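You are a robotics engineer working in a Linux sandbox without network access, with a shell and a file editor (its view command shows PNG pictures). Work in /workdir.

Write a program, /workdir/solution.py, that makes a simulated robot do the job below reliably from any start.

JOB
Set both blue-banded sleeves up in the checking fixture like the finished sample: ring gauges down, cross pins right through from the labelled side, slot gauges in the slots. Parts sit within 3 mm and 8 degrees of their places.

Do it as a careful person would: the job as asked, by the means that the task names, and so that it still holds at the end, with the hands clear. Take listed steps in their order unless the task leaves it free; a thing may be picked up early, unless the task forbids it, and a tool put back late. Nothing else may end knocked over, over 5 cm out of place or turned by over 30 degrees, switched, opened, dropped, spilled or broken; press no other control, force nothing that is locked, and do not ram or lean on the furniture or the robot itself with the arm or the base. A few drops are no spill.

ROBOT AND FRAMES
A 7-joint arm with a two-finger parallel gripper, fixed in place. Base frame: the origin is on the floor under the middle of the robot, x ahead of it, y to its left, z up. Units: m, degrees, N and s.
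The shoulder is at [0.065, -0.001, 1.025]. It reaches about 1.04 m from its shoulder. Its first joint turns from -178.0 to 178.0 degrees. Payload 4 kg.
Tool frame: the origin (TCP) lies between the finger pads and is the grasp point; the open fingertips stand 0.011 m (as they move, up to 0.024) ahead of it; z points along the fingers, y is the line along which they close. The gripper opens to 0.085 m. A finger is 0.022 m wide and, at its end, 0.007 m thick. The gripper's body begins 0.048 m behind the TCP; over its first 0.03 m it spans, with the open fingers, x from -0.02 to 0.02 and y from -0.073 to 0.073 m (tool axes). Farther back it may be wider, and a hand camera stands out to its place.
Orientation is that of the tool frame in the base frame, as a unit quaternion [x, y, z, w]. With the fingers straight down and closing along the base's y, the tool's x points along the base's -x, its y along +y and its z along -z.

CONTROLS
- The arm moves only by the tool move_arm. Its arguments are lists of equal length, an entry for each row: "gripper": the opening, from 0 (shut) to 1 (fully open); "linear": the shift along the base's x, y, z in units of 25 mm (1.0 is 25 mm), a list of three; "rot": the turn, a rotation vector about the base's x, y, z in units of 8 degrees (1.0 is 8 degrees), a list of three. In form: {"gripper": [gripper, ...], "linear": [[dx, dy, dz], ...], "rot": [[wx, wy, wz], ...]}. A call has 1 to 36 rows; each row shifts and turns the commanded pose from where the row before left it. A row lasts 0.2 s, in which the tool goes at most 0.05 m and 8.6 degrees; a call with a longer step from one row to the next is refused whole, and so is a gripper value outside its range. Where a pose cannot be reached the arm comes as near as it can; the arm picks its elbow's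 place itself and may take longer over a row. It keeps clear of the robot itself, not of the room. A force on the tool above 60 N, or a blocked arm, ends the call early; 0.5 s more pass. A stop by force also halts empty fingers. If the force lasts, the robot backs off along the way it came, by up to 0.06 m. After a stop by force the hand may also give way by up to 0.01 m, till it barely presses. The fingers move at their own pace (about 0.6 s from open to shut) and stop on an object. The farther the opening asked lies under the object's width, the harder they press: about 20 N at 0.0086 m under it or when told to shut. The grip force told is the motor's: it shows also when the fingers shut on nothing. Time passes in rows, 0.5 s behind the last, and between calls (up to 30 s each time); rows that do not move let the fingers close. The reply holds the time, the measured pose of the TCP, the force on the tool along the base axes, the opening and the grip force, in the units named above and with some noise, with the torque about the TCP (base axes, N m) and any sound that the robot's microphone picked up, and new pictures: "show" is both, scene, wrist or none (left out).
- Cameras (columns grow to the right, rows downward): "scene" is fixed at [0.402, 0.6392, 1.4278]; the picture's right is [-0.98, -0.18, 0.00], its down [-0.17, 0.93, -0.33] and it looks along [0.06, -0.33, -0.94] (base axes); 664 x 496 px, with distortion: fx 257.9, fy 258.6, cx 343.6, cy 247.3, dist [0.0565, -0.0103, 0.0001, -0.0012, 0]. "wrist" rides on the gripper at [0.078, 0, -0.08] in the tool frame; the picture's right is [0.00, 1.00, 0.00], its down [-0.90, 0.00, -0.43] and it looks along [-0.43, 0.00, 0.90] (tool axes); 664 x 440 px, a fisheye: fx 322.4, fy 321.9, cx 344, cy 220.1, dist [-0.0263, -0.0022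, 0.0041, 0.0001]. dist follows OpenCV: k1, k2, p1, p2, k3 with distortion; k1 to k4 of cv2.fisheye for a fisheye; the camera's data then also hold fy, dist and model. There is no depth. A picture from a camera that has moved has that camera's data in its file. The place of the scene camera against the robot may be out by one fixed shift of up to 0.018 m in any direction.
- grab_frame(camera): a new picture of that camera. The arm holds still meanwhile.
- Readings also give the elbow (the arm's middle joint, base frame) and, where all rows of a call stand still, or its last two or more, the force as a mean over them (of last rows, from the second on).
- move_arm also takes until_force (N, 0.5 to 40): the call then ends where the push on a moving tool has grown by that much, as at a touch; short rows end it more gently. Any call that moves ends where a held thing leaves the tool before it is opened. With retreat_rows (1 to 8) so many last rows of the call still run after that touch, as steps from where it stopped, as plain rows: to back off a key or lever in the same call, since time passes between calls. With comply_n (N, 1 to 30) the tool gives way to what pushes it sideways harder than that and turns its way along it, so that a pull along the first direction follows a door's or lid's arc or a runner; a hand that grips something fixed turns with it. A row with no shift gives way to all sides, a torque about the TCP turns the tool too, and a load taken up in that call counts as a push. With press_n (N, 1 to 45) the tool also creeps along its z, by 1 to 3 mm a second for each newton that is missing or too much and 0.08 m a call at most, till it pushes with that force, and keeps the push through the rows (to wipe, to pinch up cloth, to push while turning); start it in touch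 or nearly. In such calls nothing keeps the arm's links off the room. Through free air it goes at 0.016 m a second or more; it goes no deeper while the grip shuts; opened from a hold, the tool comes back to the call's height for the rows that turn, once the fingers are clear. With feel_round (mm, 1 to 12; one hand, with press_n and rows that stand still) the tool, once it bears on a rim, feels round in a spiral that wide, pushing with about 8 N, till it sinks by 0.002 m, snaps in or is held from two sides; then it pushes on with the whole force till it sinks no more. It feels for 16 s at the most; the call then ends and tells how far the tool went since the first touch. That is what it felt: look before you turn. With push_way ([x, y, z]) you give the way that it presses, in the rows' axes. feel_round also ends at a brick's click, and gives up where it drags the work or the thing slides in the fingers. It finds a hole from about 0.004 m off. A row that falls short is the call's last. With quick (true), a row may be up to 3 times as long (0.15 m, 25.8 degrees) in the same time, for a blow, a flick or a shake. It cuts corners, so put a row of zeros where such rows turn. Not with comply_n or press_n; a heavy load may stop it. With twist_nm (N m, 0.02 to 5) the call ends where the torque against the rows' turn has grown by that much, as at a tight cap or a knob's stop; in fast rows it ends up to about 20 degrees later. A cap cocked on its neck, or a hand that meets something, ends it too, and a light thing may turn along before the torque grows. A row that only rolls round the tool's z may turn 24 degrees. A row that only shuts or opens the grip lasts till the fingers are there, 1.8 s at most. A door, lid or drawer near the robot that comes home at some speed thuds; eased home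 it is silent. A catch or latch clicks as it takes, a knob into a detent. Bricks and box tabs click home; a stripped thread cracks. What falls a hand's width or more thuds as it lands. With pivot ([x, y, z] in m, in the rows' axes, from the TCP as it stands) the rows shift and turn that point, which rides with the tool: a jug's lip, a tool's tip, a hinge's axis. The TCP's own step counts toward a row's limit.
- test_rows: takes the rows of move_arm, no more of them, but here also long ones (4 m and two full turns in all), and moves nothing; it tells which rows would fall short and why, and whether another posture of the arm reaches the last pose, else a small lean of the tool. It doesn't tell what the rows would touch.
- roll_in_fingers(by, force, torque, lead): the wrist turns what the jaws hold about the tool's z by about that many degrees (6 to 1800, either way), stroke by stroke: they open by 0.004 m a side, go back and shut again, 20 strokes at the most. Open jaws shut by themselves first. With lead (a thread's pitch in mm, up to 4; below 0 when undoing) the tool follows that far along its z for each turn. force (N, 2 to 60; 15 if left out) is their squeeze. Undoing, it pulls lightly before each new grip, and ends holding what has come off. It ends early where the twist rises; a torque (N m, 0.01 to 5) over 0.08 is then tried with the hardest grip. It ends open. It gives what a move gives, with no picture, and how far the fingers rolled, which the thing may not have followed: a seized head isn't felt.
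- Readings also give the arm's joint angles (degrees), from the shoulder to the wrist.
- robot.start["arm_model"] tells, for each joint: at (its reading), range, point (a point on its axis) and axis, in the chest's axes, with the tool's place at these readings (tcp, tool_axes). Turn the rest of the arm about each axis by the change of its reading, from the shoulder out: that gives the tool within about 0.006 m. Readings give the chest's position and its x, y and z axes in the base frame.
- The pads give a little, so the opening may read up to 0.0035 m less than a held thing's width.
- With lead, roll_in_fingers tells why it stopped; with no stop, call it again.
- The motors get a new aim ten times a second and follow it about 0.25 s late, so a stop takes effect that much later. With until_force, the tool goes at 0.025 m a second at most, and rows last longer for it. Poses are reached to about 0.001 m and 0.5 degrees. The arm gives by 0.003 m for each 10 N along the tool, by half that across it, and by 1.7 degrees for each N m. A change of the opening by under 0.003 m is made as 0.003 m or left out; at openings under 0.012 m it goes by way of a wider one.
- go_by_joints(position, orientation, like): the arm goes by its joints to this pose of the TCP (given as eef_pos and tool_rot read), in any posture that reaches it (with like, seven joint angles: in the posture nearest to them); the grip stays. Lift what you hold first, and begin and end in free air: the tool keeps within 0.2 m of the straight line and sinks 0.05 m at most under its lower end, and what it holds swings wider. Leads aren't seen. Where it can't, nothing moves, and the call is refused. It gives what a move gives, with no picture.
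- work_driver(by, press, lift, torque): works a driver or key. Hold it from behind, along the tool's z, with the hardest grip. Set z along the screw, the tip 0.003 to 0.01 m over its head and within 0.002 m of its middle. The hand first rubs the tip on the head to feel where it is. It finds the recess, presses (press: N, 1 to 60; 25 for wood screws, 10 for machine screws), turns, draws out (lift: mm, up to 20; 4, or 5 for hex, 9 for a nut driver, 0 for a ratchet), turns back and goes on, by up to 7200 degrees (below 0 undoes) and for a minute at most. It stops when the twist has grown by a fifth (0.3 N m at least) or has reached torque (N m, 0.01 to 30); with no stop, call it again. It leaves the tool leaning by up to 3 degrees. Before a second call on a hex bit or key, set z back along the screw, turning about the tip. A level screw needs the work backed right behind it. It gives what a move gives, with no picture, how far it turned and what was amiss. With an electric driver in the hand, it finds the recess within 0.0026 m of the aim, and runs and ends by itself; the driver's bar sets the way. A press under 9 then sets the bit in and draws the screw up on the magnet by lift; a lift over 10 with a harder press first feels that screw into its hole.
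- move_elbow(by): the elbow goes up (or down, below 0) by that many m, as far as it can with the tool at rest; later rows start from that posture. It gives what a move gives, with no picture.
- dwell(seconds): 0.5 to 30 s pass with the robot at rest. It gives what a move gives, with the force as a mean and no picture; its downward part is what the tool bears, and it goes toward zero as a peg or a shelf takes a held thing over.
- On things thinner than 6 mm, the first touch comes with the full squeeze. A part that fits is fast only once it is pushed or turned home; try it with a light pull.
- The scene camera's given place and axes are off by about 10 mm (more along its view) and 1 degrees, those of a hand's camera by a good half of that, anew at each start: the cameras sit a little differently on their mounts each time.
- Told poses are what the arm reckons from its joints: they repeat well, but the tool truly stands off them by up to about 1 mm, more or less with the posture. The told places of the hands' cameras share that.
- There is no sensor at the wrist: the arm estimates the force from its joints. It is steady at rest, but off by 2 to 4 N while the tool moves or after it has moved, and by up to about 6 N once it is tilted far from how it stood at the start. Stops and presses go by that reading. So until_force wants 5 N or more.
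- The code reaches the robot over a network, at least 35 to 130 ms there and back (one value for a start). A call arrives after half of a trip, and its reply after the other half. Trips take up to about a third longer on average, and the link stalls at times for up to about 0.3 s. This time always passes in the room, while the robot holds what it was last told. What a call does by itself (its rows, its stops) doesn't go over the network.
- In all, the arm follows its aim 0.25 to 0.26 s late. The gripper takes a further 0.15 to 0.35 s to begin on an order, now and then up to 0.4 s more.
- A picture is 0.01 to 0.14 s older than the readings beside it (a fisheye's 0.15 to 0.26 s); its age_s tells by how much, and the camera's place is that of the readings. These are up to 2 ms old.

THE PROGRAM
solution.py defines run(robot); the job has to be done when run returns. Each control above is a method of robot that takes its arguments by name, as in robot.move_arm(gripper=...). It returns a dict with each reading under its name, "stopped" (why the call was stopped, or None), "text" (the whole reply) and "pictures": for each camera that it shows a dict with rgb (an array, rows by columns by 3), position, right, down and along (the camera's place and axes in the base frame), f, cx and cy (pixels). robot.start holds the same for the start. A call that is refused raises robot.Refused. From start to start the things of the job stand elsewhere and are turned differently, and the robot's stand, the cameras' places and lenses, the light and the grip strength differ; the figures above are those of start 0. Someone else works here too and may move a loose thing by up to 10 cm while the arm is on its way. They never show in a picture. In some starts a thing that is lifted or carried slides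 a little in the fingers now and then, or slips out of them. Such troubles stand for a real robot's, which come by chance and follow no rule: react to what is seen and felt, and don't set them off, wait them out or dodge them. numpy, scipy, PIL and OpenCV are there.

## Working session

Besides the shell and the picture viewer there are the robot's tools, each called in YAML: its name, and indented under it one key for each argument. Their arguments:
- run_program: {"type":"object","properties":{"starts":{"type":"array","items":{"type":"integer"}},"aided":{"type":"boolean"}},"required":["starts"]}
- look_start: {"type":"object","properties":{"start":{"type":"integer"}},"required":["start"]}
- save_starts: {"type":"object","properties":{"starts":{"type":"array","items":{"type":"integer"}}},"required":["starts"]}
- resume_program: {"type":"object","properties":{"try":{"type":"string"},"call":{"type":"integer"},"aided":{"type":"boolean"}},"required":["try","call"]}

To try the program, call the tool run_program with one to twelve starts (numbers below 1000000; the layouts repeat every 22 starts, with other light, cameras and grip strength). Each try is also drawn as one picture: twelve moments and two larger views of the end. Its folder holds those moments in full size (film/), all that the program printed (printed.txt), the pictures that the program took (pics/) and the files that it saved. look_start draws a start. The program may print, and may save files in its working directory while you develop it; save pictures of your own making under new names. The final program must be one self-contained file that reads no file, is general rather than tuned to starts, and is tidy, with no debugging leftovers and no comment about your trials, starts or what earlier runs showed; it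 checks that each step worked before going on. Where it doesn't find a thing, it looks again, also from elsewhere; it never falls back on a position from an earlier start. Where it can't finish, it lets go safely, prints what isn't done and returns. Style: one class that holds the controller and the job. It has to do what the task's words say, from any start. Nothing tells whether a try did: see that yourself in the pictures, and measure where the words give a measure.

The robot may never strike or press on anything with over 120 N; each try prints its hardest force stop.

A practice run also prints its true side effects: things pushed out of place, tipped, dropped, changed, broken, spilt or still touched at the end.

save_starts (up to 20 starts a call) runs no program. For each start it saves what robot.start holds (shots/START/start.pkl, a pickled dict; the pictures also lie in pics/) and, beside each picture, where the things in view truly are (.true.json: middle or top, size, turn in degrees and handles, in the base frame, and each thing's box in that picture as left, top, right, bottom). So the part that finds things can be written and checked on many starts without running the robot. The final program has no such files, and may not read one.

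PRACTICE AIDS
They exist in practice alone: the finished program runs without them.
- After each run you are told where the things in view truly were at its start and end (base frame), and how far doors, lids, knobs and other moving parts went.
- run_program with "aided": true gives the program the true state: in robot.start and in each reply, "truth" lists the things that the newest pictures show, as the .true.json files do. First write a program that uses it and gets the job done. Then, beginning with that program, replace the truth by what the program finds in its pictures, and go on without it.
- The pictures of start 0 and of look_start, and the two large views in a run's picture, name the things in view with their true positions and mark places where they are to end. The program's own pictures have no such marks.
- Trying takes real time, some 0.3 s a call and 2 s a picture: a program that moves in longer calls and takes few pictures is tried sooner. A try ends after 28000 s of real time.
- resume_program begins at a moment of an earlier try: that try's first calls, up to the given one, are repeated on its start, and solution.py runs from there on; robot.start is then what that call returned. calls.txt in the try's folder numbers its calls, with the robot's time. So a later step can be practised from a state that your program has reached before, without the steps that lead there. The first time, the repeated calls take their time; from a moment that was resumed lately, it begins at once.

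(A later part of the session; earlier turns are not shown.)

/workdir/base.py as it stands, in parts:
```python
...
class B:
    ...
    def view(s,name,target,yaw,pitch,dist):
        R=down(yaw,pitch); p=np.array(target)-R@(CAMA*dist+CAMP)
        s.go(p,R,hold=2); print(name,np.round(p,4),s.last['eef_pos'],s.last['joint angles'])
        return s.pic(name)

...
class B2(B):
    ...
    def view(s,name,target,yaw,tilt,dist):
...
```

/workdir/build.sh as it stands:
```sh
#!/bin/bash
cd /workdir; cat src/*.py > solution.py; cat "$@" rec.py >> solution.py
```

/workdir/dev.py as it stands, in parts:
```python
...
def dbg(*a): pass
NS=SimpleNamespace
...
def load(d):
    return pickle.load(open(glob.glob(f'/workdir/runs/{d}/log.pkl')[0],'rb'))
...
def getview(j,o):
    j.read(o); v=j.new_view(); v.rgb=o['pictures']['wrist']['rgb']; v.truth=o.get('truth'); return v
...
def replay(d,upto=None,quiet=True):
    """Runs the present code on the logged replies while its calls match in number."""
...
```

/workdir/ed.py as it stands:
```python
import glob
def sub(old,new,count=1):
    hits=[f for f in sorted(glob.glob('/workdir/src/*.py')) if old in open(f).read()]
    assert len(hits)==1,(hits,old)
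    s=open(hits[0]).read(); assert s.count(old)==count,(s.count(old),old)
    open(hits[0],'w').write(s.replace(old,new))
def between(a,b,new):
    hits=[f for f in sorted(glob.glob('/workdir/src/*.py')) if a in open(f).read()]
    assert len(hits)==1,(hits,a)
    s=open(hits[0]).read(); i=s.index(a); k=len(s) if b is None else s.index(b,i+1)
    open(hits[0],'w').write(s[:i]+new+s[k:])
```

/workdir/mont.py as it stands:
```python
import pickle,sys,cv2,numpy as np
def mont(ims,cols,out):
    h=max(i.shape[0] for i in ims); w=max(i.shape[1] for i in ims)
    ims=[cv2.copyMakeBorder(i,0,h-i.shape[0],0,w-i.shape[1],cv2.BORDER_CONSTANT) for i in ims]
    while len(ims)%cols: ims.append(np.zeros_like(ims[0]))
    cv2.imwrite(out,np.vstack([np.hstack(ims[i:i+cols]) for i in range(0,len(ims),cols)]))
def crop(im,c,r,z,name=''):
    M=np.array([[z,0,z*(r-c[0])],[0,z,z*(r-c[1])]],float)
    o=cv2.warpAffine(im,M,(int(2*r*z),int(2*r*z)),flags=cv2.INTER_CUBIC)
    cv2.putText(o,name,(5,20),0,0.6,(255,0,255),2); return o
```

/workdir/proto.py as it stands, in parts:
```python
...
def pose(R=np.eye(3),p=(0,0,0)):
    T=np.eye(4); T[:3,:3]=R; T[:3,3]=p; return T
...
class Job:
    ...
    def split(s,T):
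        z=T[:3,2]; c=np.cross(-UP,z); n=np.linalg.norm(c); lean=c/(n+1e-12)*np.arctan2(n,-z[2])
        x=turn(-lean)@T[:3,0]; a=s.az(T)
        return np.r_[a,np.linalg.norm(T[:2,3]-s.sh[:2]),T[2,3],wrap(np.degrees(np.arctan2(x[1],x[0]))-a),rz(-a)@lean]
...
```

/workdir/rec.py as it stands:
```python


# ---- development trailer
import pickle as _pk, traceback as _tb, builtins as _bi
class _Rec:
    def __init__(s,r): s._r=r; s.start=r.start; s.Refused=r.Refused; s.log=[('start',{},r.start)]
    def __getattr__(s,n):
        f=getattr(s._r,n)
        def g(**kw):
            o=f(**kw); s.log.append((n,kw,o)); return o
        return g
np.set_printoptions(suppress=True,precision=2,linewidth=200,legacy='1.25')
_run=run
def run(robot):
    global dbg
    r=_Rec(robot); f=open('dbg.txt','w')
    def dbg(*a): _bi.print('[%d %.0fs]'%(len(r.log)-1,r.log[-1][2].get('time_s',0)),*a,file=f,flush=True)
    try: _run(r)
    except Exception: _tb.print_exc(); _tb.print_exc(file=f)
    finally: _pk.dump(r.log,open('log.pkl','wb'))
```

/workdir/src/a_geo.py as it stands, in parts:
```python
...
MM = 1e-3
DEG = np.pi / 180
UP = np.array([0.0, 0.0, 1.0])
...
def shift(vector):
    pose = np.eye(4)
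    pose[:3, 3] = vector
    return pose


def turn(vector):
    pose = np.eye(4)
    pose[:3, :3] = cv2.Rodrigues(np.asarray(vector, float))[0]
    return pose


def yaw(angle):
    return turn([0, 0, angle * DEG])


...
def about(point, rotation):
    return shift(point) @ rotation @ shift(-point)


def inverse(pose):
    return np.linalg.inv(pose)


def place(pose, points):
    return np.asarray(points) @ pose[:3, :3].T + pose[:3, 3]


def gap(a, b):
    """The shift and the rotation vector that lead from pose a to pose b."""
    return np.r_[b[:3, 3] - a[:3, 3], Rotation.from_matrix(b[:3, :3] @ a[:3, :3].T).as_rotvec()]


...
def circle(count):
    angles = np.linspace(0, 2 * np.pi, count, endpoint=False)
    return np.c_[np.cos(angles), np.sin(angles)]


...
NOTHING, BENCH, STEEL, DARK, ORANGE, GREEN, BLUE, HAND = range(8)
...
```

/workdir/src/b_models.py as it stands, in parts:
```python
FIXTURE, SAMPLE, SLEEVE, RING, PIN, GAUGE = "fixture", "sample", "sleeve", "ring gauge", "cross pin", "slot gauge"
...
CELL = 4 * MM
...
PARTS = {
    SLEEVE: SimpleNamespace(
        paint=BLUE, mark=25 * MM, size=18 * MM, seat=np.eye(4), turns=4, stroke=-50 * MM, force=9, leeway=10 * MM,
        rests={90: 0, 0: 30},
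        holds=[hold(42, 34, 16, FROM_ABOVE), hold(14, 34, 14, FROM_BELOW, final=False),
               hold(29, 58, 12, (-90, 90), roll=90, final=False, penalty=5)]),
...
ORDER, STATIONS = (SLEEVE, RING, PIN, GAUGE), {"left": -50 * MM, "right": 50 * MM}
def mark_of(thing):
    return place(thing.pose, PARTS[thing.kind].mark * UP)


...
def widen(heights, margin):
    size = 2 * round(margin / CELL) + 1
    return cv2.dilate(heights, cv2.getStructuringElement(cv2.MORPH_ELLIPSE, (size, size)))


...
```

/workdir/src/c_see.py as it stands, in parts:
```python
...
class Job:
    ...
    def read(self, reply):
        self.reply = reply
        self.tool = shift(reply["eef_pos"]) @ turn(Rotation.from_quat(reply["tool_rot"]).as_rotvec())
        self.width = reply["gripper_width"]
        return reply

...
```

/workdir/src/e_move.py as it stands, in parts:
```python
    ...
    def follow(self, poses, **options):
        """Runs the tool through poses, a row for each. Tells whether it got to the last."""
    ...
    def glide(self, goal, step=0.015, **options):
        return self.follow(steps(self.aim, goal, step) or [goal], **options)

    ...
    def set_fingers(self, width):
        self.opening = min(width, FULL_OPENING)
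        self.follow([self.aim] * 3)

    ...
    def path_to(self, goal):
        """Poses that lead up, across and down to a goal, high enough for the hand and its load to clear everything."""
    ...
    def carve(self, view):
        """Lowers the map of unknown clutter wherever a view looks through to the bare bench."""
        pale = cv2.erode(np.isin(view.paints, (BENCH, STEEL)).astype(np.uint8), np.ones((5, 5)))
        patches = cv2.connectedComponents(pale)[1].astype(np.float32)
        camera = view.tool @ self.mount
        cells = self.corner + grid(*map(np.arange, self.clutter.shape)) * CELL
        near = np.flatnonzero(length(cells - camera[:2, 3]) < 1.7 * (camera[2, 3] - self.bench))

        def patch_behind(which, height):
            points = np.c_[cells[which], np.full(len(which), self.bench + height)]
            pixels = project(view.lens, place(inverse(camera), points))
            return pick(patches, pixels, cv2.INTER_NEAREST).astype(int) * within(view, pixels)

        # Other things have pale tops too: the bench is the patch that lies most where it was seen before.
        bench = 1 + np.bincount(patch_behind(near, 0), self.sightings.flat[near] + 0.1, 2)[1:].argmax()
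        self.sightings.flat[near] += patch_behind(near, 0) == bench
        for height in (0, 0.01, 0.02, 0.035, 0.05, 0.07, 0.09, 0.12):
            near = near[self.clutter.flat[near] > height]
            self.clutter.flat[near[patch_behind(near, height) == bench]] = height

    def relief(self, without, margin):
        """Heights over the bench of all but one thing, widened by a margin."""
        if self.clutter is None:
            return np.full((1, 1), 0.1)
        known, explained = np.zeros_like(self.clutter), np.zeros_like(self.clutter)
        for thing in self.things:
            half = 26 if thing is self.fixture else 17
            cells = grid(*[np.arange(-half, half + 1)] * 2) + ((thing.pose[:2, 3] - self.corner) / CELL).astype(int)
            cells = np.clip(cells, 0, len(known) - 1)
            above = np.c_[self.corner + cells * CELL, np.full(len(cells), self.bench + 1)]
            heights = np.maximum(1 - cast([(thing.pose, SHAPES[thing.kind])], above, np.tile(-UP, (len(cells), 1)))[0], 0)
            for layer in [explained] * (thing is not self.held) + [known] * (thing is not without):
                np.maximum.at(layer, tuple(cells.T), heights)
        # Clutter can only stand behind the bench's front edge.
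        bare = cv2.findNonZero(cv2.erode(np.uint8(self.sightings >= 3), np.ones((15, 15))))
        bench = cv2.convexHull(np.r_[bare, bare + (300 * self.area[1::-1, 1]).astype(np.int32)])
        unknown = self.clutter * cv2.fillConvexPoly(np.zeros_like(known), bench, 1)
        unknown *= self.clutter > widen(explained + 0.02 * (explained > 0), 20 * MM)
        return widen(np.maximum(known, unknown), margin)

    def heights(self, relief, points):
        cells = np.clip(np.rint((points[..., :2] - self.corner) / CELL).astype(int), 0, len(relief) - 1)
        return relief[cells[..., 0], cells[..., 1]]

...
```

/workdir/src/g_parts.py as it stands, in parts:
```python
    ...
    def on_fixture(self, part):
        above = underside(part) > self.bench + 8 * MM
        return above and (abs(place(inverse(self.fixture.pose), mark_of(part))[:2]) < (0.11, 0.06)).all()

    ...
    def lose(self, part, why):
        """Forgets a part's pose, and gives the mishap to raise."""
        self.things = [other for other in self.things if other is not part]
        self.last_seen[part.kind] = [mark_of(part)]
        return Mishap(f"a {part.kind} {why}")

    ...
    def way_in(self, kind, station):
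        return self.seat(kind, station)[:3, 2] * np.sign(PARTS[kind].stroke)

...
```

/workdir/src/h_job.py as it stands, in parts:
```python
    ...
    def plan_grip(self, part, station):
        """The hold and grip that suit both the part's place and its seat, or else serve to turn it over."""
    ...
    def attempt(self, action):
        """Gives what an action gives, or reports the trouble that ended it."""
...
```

View /workdir/v/a.png

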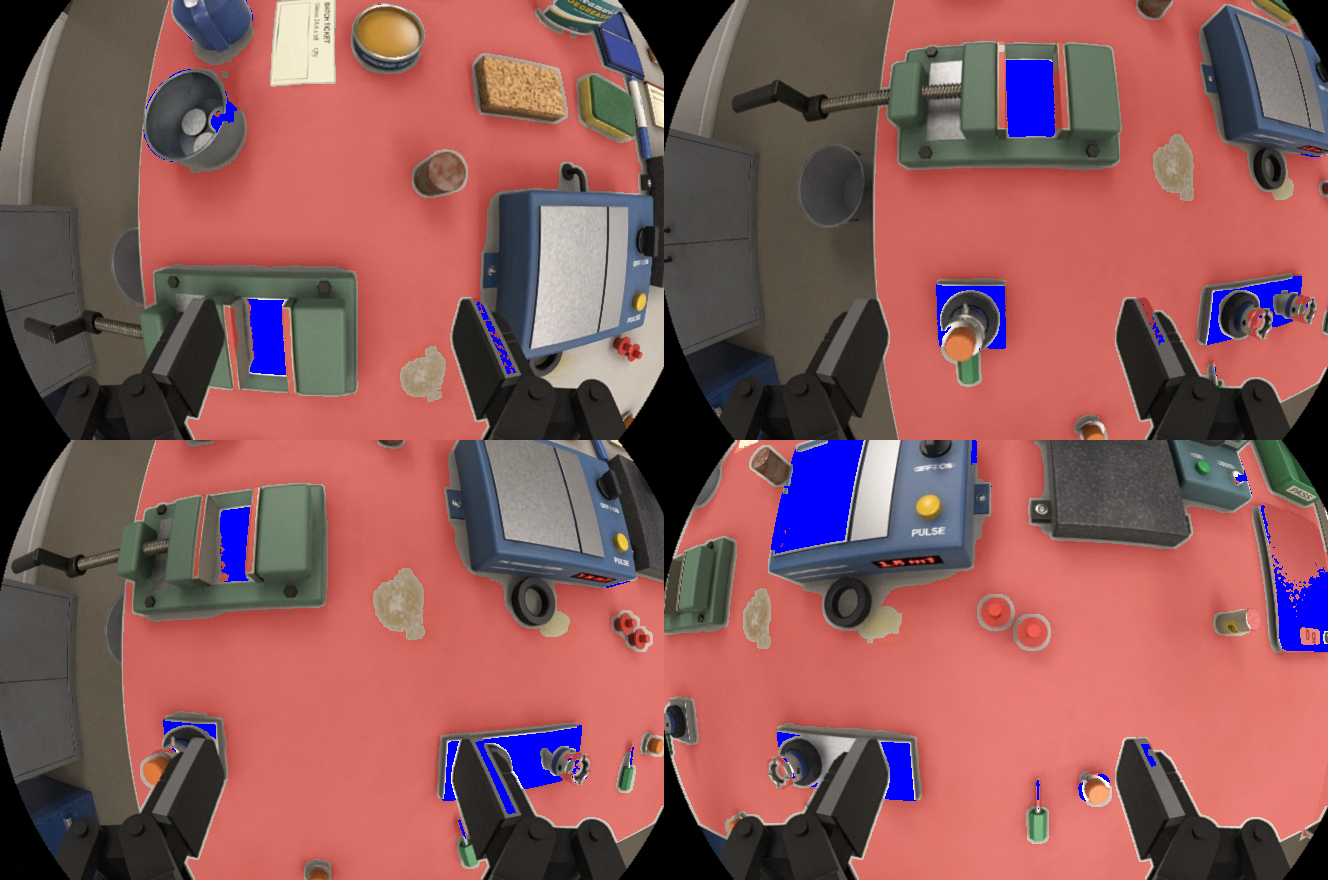

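```bash
cd /workdir; python - <<'E'
from ed import *
sub("""        pale = cv2.erode(np.isin(view.paints, (BENCH, STEEL)).astype(np.uint8), np.ones((5, 5)))
        patches = cv2.connectedComponents(pale)[1].astype(np.float32)
""","""        pale = cv2.dilate(cv2.erode(np.uint8(view.paints == BENCH), np.ones((13, 13))), np.ones((9, 9)))
        patches = cv2.connectedComponents(pale)[1].astype(np.float32)
""")
E
cat > t28.py <<'E'
from dev import *
ims=[]
for d in ['018_start14','018_start19','018_start18','012_start13','012_start12','012_start8','012_start7','012_start10','012_start16','012_start15','012_start4','012_start9']:
    L=load(d); j=Job(NS(start=L[0][2]))
    import re
    txt=open(f'runs/{d}/dbg.txt').read()
    m=re.findall(r'cal \[(.*?)\] (\S+)',txt)[-1]; j.mount=j.mount.copy(); j.mount[:3,3]=np.array(m[0].split(),float)*MM; j.bench=float(m[1])*MM
    p=np.array(re.findall(r'fixture \S+ \[(.*?)\]',txt)[-1].split(),float)*MM
    j.corner=p[:2]-0.7; j.clutter,j.sightings=np.full((350,350),0.16,np.float32),np.zeros((350,350),int)
    for i,(n,kw,o) in enumerate(L):
        if i>2 and o.get('pictures') and o['gripper_width']>0.06: j.carve(getview(j,o))
    ims.append(cv2.resize(cv2.applyColorMap(np.uint8(np.clip(j.clutter/0.16,0,1)*255),cv2.COLORMAP_JET)[60:290,60:290][::-1,::-1],(340,340),interpolation=cv2.INTER_NEAREST))
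    del L
mont(ims,4,'v/a.png')
E
python t28.py
```

```text
(no output)
```

View /workdir/v/a.png

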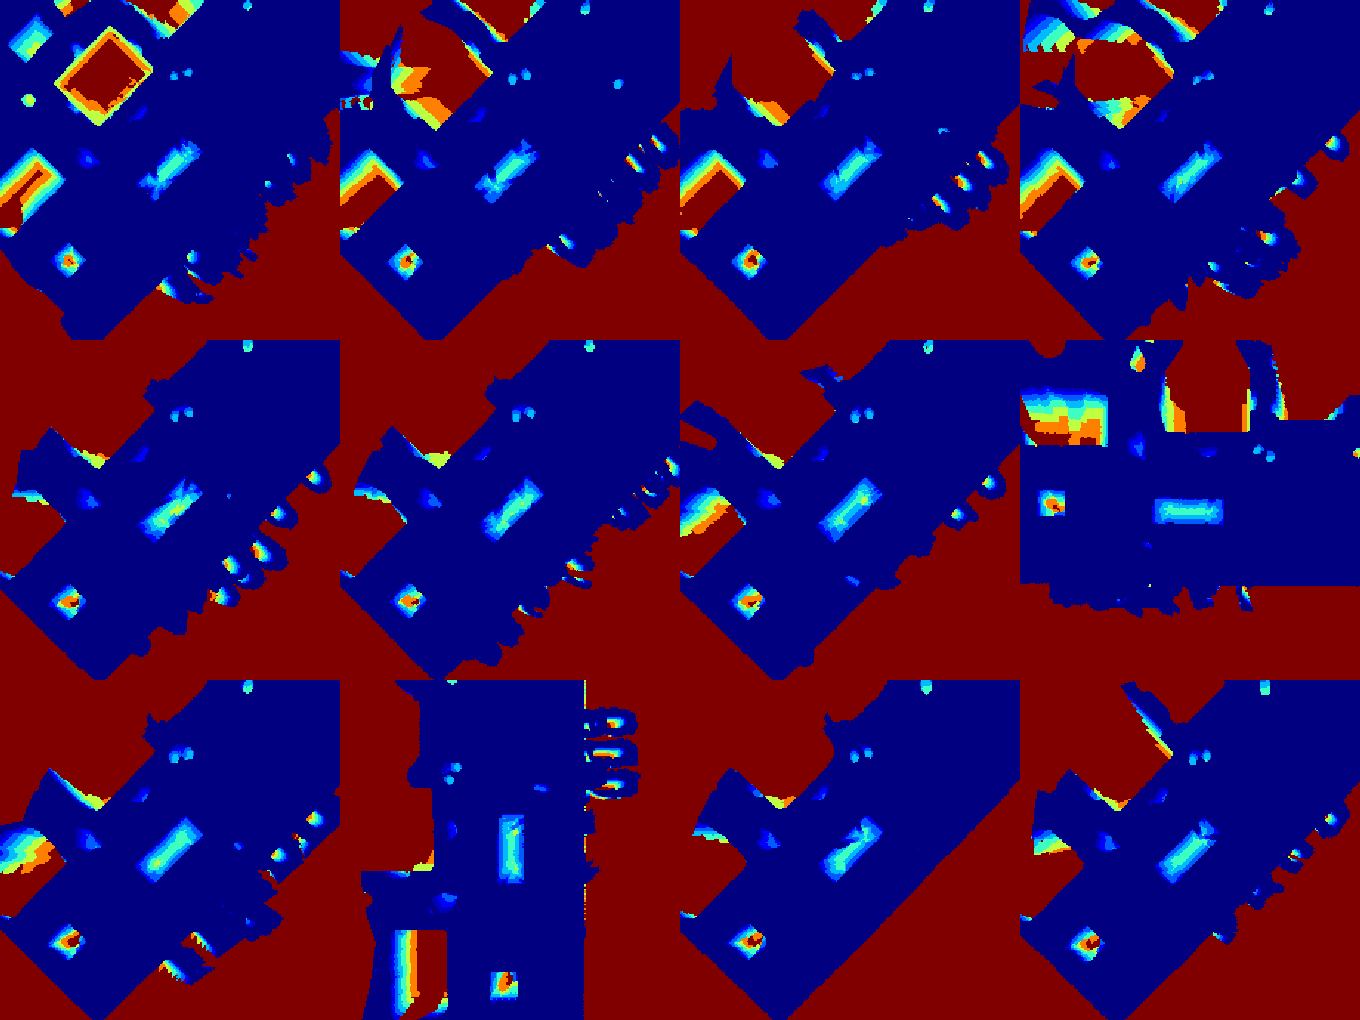

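```bash
cd /workdir; python - <<'E'
from ed import *
sub("""        unknown *= self.clutter > widen(explained + 0.02 * (explained > 0), 20 * MM)
""","""        unknown *= (self.clutter > widen(explained + 0.02 * (explained > 0), 20 * MM)) & (widen(explained, CELL) == 0)
""")
E
cat > t29.py <<'E'
from dev import *
import dev
ims=[]
for d in ['018_start14','018_start19','018_start18','018_start6','015_start10','015_start15','015_start17','015_start7']:
    try: j,L=replay(d,22)
    except Exception as e: print(d,repr(e)); continue
    if j.clutter is None: print(d,'none'); continue
    r=j.relief(None,0)
    ims.append(cv2.resize(cv2.applyColorMap(np.uint8(np.clip(r/0.16,0,1)*255),cv2.COLORMAP_JET)[60:290,60:290][::-1,::-1],(340,340),interpolation=cv2.INTER_NEAREST))
    print(d,[(round(p.cost,1),round(p.total,1)) for t in j.things if t.kind in ORDER for p in [j.plan_grip(t,'left')]])
    del L,j
mont(ims,4,'v/a.png')
E
python t29.py | sed 's/np.float64//g'
```

```text
018_start14 [((0.0), (0.1)), ((0.1), (0.2)), ((0.1), (0.1)), ((34.0), (37.1)), ((1.2), (1.4)), ((1.1), (1.6)), ((0.0), (0.5)), ((1.0), (1.8))]
018_start19 [((2.0), (4.7)), ((0.1), (0.2)), ((0.0), (0.0)), ((0.2), (0.3)), ((2.2), (2.3)), ((1.0), (1.1)), ((0.1), (0.5)), ((2.6), (5.2))]
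018_start18 [((0.3), (0.4)), ((0.7), (1.5)), ((0.0), (0.0)), ((30.9), (34.2)), ((0.6), (0.7)), ((0.6), (0.7)), ((0.0), (0.4)), ((0.0), (0.5))]
018_start6 [((1.7), (4.0)), ((0.4), (0.5)), ((2.2), (2.9)), ((0.4), (0.4)), ((3.2), (3.3)), ((0.3), (0.4)), ((0.1), (0.5)), ((0.0), (0.4))]
015_start10 [((1.0), (2.1)), ((0.4), (0.7)), ((4.2), (5.2)), ((0.6), (0.6)), ((1.5), (2.0)), ((2.6), (3.0)), ((1.1), (1.8)), ((0.7), (1.5))]
015_start15 []
015_start17 [((8.5), (9.1)), ((1.0), (2.2)), ((0.0), (0.0)), ((0.0), (0.0)), ((0.1), (0.2)), ((1.0), (1.1)), ((0.0), (0.5)), ((0.0), (0.5))]
015_start7 [((0.1), (0.2)), ((1.1), (2.2)), ((0.8), (1.1)), ((11.0), (12.0)), ((1.4), (1.5)), ((0.2), (0.3)), ((0.0), (0.4)), ((0.0), (0.5))]
```

View /workdir/v/a.png

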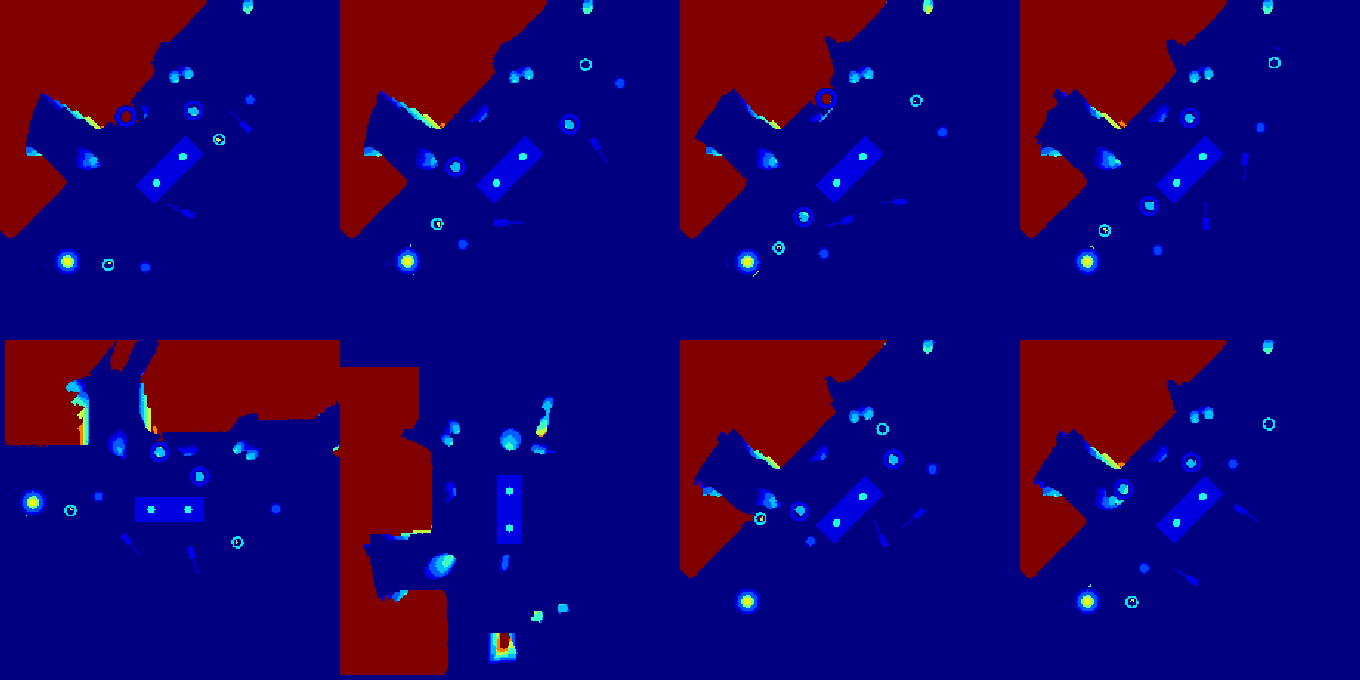

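```bash
cd /workdir; python - <<'E'
from ed import *
sub("""        unknown *= (self.clutter > widen(explained + 0.02 * (explained > 0), 20 * MM)) & (widen(explained, CELL) == 0)
""","""        unknown *= cv2.erode(widen(explained, 24 * MM), np.ones((9, 9))) == 0
        unknown *= self.clutter > widen(explained + 0.02 * (explained > 0), 20 * MM)
""")
E
./build.sh
python - <<'E'
from dev import *
j,L=replay('018_start14',22); r=j.relief(None,0)
for t in j.things: print(t.kind, j.heights(r,t.pose[:3,3]))
E
```

```text
fixture 0.0154
sample 0.097285755
sleeve 0.0
sleeve 0.0
ring gauge 0.0
ring gauge 0.0
cross pin 0.017000446
cross pin 0.017000446
slot gauge 0.0307
slot gauge 0.0307
```

run_program:
  starts: [14,18,19,17]

```text
start 14: the program ran to its end; ended at 423 s after 211 calls; force stops 0; side effects: none; picture: runs/019_start14/film.png
truly, at the start (base frame, m): ring gauge middle [0.695, 0.273, 0.744], turned -165.0 degrees; blue-banded sleeve middle [0.295, 0.322, 0.764], turned -45.0 degrees; cross pin middle [0.44, 0.124, 0.743], turned -24.0 degrees; slot gauge middle [0.288, 0.221, 0.75], turned 40.0 degrees; ring gauge middle [0.711, 0.091, 0.744], turned -76.0 degrees; blue-banded sleeve middle [0.633, 0.021, 0.764], turned 51.0 degrees; cross pin middle [0.681, -0.036, 0.743], turned -44.0 degrees; slot gauge middle [0.741, -0.062, 0.75], turned 93.0 degrees; checking fixture middle [0.552, 0.156, 0.768], turned -45.0 degrees; glued sample middle [0.297, 0.425, 0.784], turned -45.0 degrees; pulse button middle [0.822, 0.246, 0.81], slid to -0.0 (shut 0.0, open 0.004); bore plug middle [0.799, 0.142, 0.753], turned -135.0 degrees; bore plug middle [0.81, 0.103, 0.753], turned -135.0 degrees; vice jaw middle [0.472, 0.574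, 0.784], slid to 0.0 (shut 0.0, open 0.036)
truly, at the end (base frame, m): ring gauge middle [0.516, 0.191, 0.76], turned -16.0 degrees; blue-banded sleeve middle [0.587, 0.12, 0.78], turned -46.0 degrees; cross pin middle [0.505, 0.18, 0.788], turned -46.0 degrees; slot gauge middle [0.516, 0.191, 0.817], turned 43.0 degrees; ring gauge middle [0.587, 0.121, 0.76], turned -76.0 degrees; blue-banded sleeve middle [0.516, 0.191, 0.78], turned 45.0 degrees; cross pin middle [0.576, 0.11, 0.788], turned -47.0 degrees; slot gauge middle [0.587, 0.12, 0.817], turned 132.0 degrees; checking fixture middle [0.552, 0.156, 0.768], turned -45.0 degrees; bore plug middle [0.81, 0.103, 0.753], turned -135.0 degrees; bore plug middle [0.799, 0.142, 0.753], turned -135.0 degrees; pulse button middle [0.822, 0.246, 0.81], slid to -0.0 (shut 0.0, open 0.004)
truly, parts that move: pulse button slides from 0 (shut) to 4 (open) mm: -0 at the start, -0 to -0 on the way, -0 at the end; vice jaw slides from 0 (shut) to 36 (open) mm: 0 at the start, 0 to 0 on the way, 0 at the end; demagnetiser power switch turns from 0 (shut) to 60 (open) degrees: 0 at the start, 0 to 0 on the way, 0 at the end; vice crank turns from 0 (shut) to 3240 (open) degrees: 0 at the start, 0 to 0 on the way, 0 at the end; comparator head slides from 0 (shut) to 42 (open) mm: 0.3 at the start, 0.3 to 0.3 on the way, 0.3 at the end; comparator power button slides from 0 (shut) to 4 (open) mm: -0 at the start, -0 to -0 on the way, -0 at the end
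Trouble: a sleeve is no longer where it was.
Both sleeves are set up.

start 18: the program ran to its end; ended at 408 s after 203 calls; force stops 0; side effects: none; picture: runs/019_start18/film.png
truly, at the start (base frame, m): ring gauge middle [0.459, 0.387, 0.744], turned 125.0 degrees; blue-banded sleeve middle [0.375, 0.453, 0.764], turned 96.0 degrees; cross pin middle [0.445, 0.288, 0.743], turned 16.0 degrees; slot gauge middle [0.36, 0.331, 0.75], turned -31.0 degrees; ring gauge middle [0.779, 0.324, 0.744], turned -34.0 degrees; blue-banded sleeve middle [0.774, 0.082, 0.764], turned 170.0 degrees; cross pin middle [0.5, 0.146, 0.743], turned 1.0 degrees; slot gauge middle [0.688, 0.011, 0.75], turned 162.0 degrees; glued sample middle [0.333, 0.531, 0.784], turned -45.0 degrees
truly, at the end (base frame, m): ring gauge middle [0.552, 0.297, 0.76], turned 125.0 degrees; blue-banded sleeve middle [0.552, 0.297, 0.78], turned 44.0 degrees; cross pin middle [0.54, 0.286, 0.788], turned -47.0 degrees; slot gauge middle [0.552, 0.298, 0.817], turned -47.0 degrees; ring gauge middle [0.623, 0.227, 0.76], turned 71.0 degrees; blue-banded sleeve middle [0.622, 0.227, 0.78], turned -133.0 degrees; cross pin middle [0.612, 0.215, 0.788], turned -43.0 degrees; slot gauge middle [0.622, 0.227, 0.817], turned -134.0 degrees; checking fixture middle [0.587, 0.262, 0.768], turned -45.0 degrees; bore plug middle [0.845, 0.209, 0.753], turned -135.0 degrees; bore plug middle [0.834, 0.248, 0.753], turned -135.0 degrees; pulse button middle [0.858, 0.352, 0.81], slid to -0.0 (shut 0.0, open 0.004)
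truly, parts that move: vice jaw slides from 0 (shut) to 36 (open) mm: 0 at the start, 0 to 0 on the way, 0 at the end; vice crank turns from 0 (shut) to 3240 (open) degrees: 0 at the start, 0 to 0 on the way, 0 at the end; pulse button slides from 0 (shut) to 4 (open) mm: -0 at the start, -0 to -0 on the way, -0 at the end; demagnetiser power switch turns from 0 (shut) to 60 (open) degrees: 0 at the start, 0 to 0 on the way, 0 at the end; comparator head slides from 0 (shut) to 42 (open) mm: 0.3 at the start, 0.3 to 0.3 on the way, 0.3 at the end; comparator power button slides from 0 (shut) to 4 (open) mm: -0 at the start, -0 to -0 on the way, -0 at the end
Both sleeves are set up.

start 19: the program ran to its end; ended at 570 s after 261 calls; force stops 0; side effects: none; picture: runs/019_start19/film.png
truly, at the start (base frame, m): ring gauge middle [0.63, 0.374, 0.744], turned -27.0 degrees; blue-banded sleeve middle [0.476, 0.423, 0.764], turned 67.0 degrees; cross pin middle [0.479, 0.229, 0.743], turned -180.0 degrees; slot gauge middle [0.42, 0.354, 0.75], turned -8.0 degrees; ring gauge middle [0.745, 0.063, 0.744], turned -102.0 degrees; blue-banded sleeve middle [0.907, 0.02, 0.764], turned -162.0 degrees; cross pin middle [0.674, -0.017, 0.743], turned 121.0 degrees; slot gauge middle [0.856, -0.072, 0.75], turned 84.0 degrees; checking fixture middle [0.622, 0.226, 0.768], turned -45.0 degrees; glued sample middle [0.368, 0.496, 0.784], turned -45.0 degrees
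truly, at the end (base frame, m): ring gauge middle [0.587, 0.262, 0.76], turned -23.0 degrees; blue-banded sleeve middle [0.587, 0.262, 0.78], turned 46.0 degrees; cross pin middle [0.576, 0.25, 0.788], turned -44.0 degrees; slot gauge middle [0.587, 0.262, 0.817], turned 46.0 degrees; ring gauge middle [0.658, 0.191, 0.76], turned -102.0 degrees; blue-banded sleeve middle [0.657, 0.191, 0.78], turned 136.0 degrees; cross pin middle [0.647, 0.18, 0.788], turned -47.0 degrees; slot gauge middle [0.658, 0.191, 0.817], turned 136.0 degrees; checking fixture middle [0.622, 0.226, 0.768], turned -45.0 degrees; bore plug middle [0.88, 0.173, 0.753], turned -135.0 degrees; bore plug middle [0.87, 0.212, 0.753], turned -135.0 degrees; pulse button middle [0.893, 0.316, 0.81], slid to -0.0 (shut 0.0, open 0.004)
truly, parts that move: pulse button slides from 0 (shut) to 4 (open) mm: -0 at the start, -0 to -0 on the way, -0 at the end; vice jaw slides from 0 (shut) to 36 (open) mm: 0 at the start, 0 to 0 on the way, 0 at the end; demagnetiser power switch turns from 0 (shut) to 60 (open) degrees: 0 at the start, 0 to 0 on the way, 0 at the end; vice crank turns from 0 (shut) to 3240 (open) degrees: 0 at the start, 0 to 0 on the way, 0 at the end; comparator head slides from 0 (shut) to 42 (open) mm: 0.3 at the start, 0.3 to 0.3 on the way, 0.3 at the end; comparator power button slides from 0 (shut) to 4 (open) mm: -0 at the start, -0 to -0 on the way, -0 at the end; comparator zero button slides from 0 (shut) to 4 (open) mm: -0 at the start, -0 to -0 on the way, -0 at the end; parts scale tare button slides from 0 (shut) to 2 (open) mm: -0 at the start, -0 to -0 on the way, -0 at the end
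Trouble: a ring gauge slipped out of the fingers.
Trouble: a cross pin slipped out of the fingers.
Trouble: a cross pin slipped out of the fingers.
Trouble: a cross pin had to be drawn clear.
Trouble: a slot gauge was not gripped properly.
Both sleeves are set up.

start 17: the program ran to its end; ended at 395 s after 209 calls; force stops 0; side effects: none; picture: runs/019_start17/film.png
truly, at the start (base frame, m): ring gauge middle [0.583, 0.397, 0.744], turned -83.0 degrees; blue-banded sleeve middle [0.563, 0.502, 0.764], turned -111.0 degrees; cross pin middle [0.522, 0.18, 0.743], turned -64.0 degrees; slot gauge middle [0.501, 0.367, 0.75], turned 148.0 degrees; ring gauge middle [0.723, 0.144, 0.744], turned 28.0 degrees; blue-banded sleeve middle [0.805, 0.173, 0.764], turned 141.0 degrees; cross pin middle [0.563, 0.089, 0.743], turned 39.0 degrees; slot gauge middle [0.696, 0.039, 0.75], turned -123.0 degrees
truly, at the end (base frame, m): ring gauge middle [0.552, 0.297, 0.76], turned -84.0 degrees; blue-banded sleeve middle [0.552, 0.298, 0.78], turned -43.0 degrees; cross pin middle [0.541, 0.286, 0.788], turned -42.0 degrees; slot gauge middle [0.552, 0.297, 0.817], turned -133.0 degrees; ring gauge middle [0.623, 0.227, 0.76], turned 28.0 degrees; blue-banded sleeve middle [0.623, 0.227, 0.78], turned 136.0 degrees; cross pin middle [0.612, 0.216, 0.788], turned -45.0 degrees; slot gauge middle [0.622, 0.227, 0.817], turned -43.0 degrees; checking fixture middle [0.587, 0.262, 0.768], turned -45.0 degrees; bore plug middle [0.845, 0.209, 0.753], turned -135.0 degrees; bore plug middle [0.834, 0.248, 0.753], turned -135.0 degrees; pulse button middle [0.858, 0.352, 0.81], slid to -0.0 (shut 0.0, open 0.004)
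truly, parts that move: pulse button slides from 0 (shut) to 4 (open) mm: -0 at the start, -0 to -0 on the way, -0 at the end; demagnetiser power switch turns from 0 (shut) to 60 (open) degrees: 0 at the start, 0 to 0 on the way, 0 at the end; vice jaw slides from 0 (shut) to 36 (open) mm: 0 at the start, 0 to 0 on the way, 0 at the end; vice crank turns from 0 (shut) to 3240 (open) degrees: 0 at the start, 0 to 0 on the way, 0 at the end; comparator head slides from 0 (shut) to 42 (open) mm: 0.3 at the start, 0.3 to 0.3 on the way, 0.3 at the end; comparator power button slides from 0 (shut) to 4 (open) mm: -0 at the start, -0 to -0 on the way, -0 at the end
Both sleeves are set up.
```

```bash
cd /workdir; cat > x_drop.py <<'E'


class Dropper(Job):
    """Development only: lets parts fall on the way, and forgets where the fixture is."""
    def line_up(self, station, doubt):
        kind = self.held.kind
        if (kind, station) not in self.met:
            self.met.add((kind, station))
            r = self.rng.random()
            if r < 0.6:
                back = shift(0.045 * (kind == PIN) * UP - self.way_in(kind, station) * (abs(PARTS[kind].stroke) + 0.022))
                goal = shift(np.r_[self.rng.normal(0, 0.015, 2), 0.02]) @ back @ self.goal(station)
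                path = self.path_to(goal)
                path = path[:int(len(path) * self.rng.uniform(0.45, 1.0)) + 1]
                self.follow(path)
                self.glide(about(self.aim[:3, 3], turn(np.r_[self.rng.normal(0, 0.2, 2), 0])) @ self.aim)
                part, self.held = self.held, None
                dbg("DROP", kind, place(inverse(self.fixture.pose), mark_of(part)) / MM)
                self.set_fingers(self.width + 0.02)
                raise self.lose(part, "was dropped by the harness")
            if r > 0.8 and not self.forgot:
                self.forgot = True
                move = shift(np.r_[circle(24)[self.rng.integers(24)] * self.rng.uniform(0.02, 0.1), 0]) @ about(self.fixture.pose[:3, 3], yaw(self.rng.uniform(-20, 20)))
                dbg("FORGET", gap(self.fixture.pose, move @ self.fixture.pose) / ([MM] * 3 + [DEG] * 3))
                for thing in [t for t in self.things if t is self.fixture or (t is not self.held and self.on_fixture(t))]:
                    thing.pose = move @ thing.pose
        return super().line_up(station, doubt)


def run(robot):
    job = Dropper(robot)
    job.rng, job.met, job.forgot = np.random.default_rng(int(robot.start["pictures"]["wrist"]["f"] * 1000) + 1), set(), False
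    import builtins
    global print
    print = lambda *a: builtins.print(*a) if not a[0].startswith("Trouble") else None
    job.run()
E
./build.sh x_drop.py
```

```text
(no output)
```

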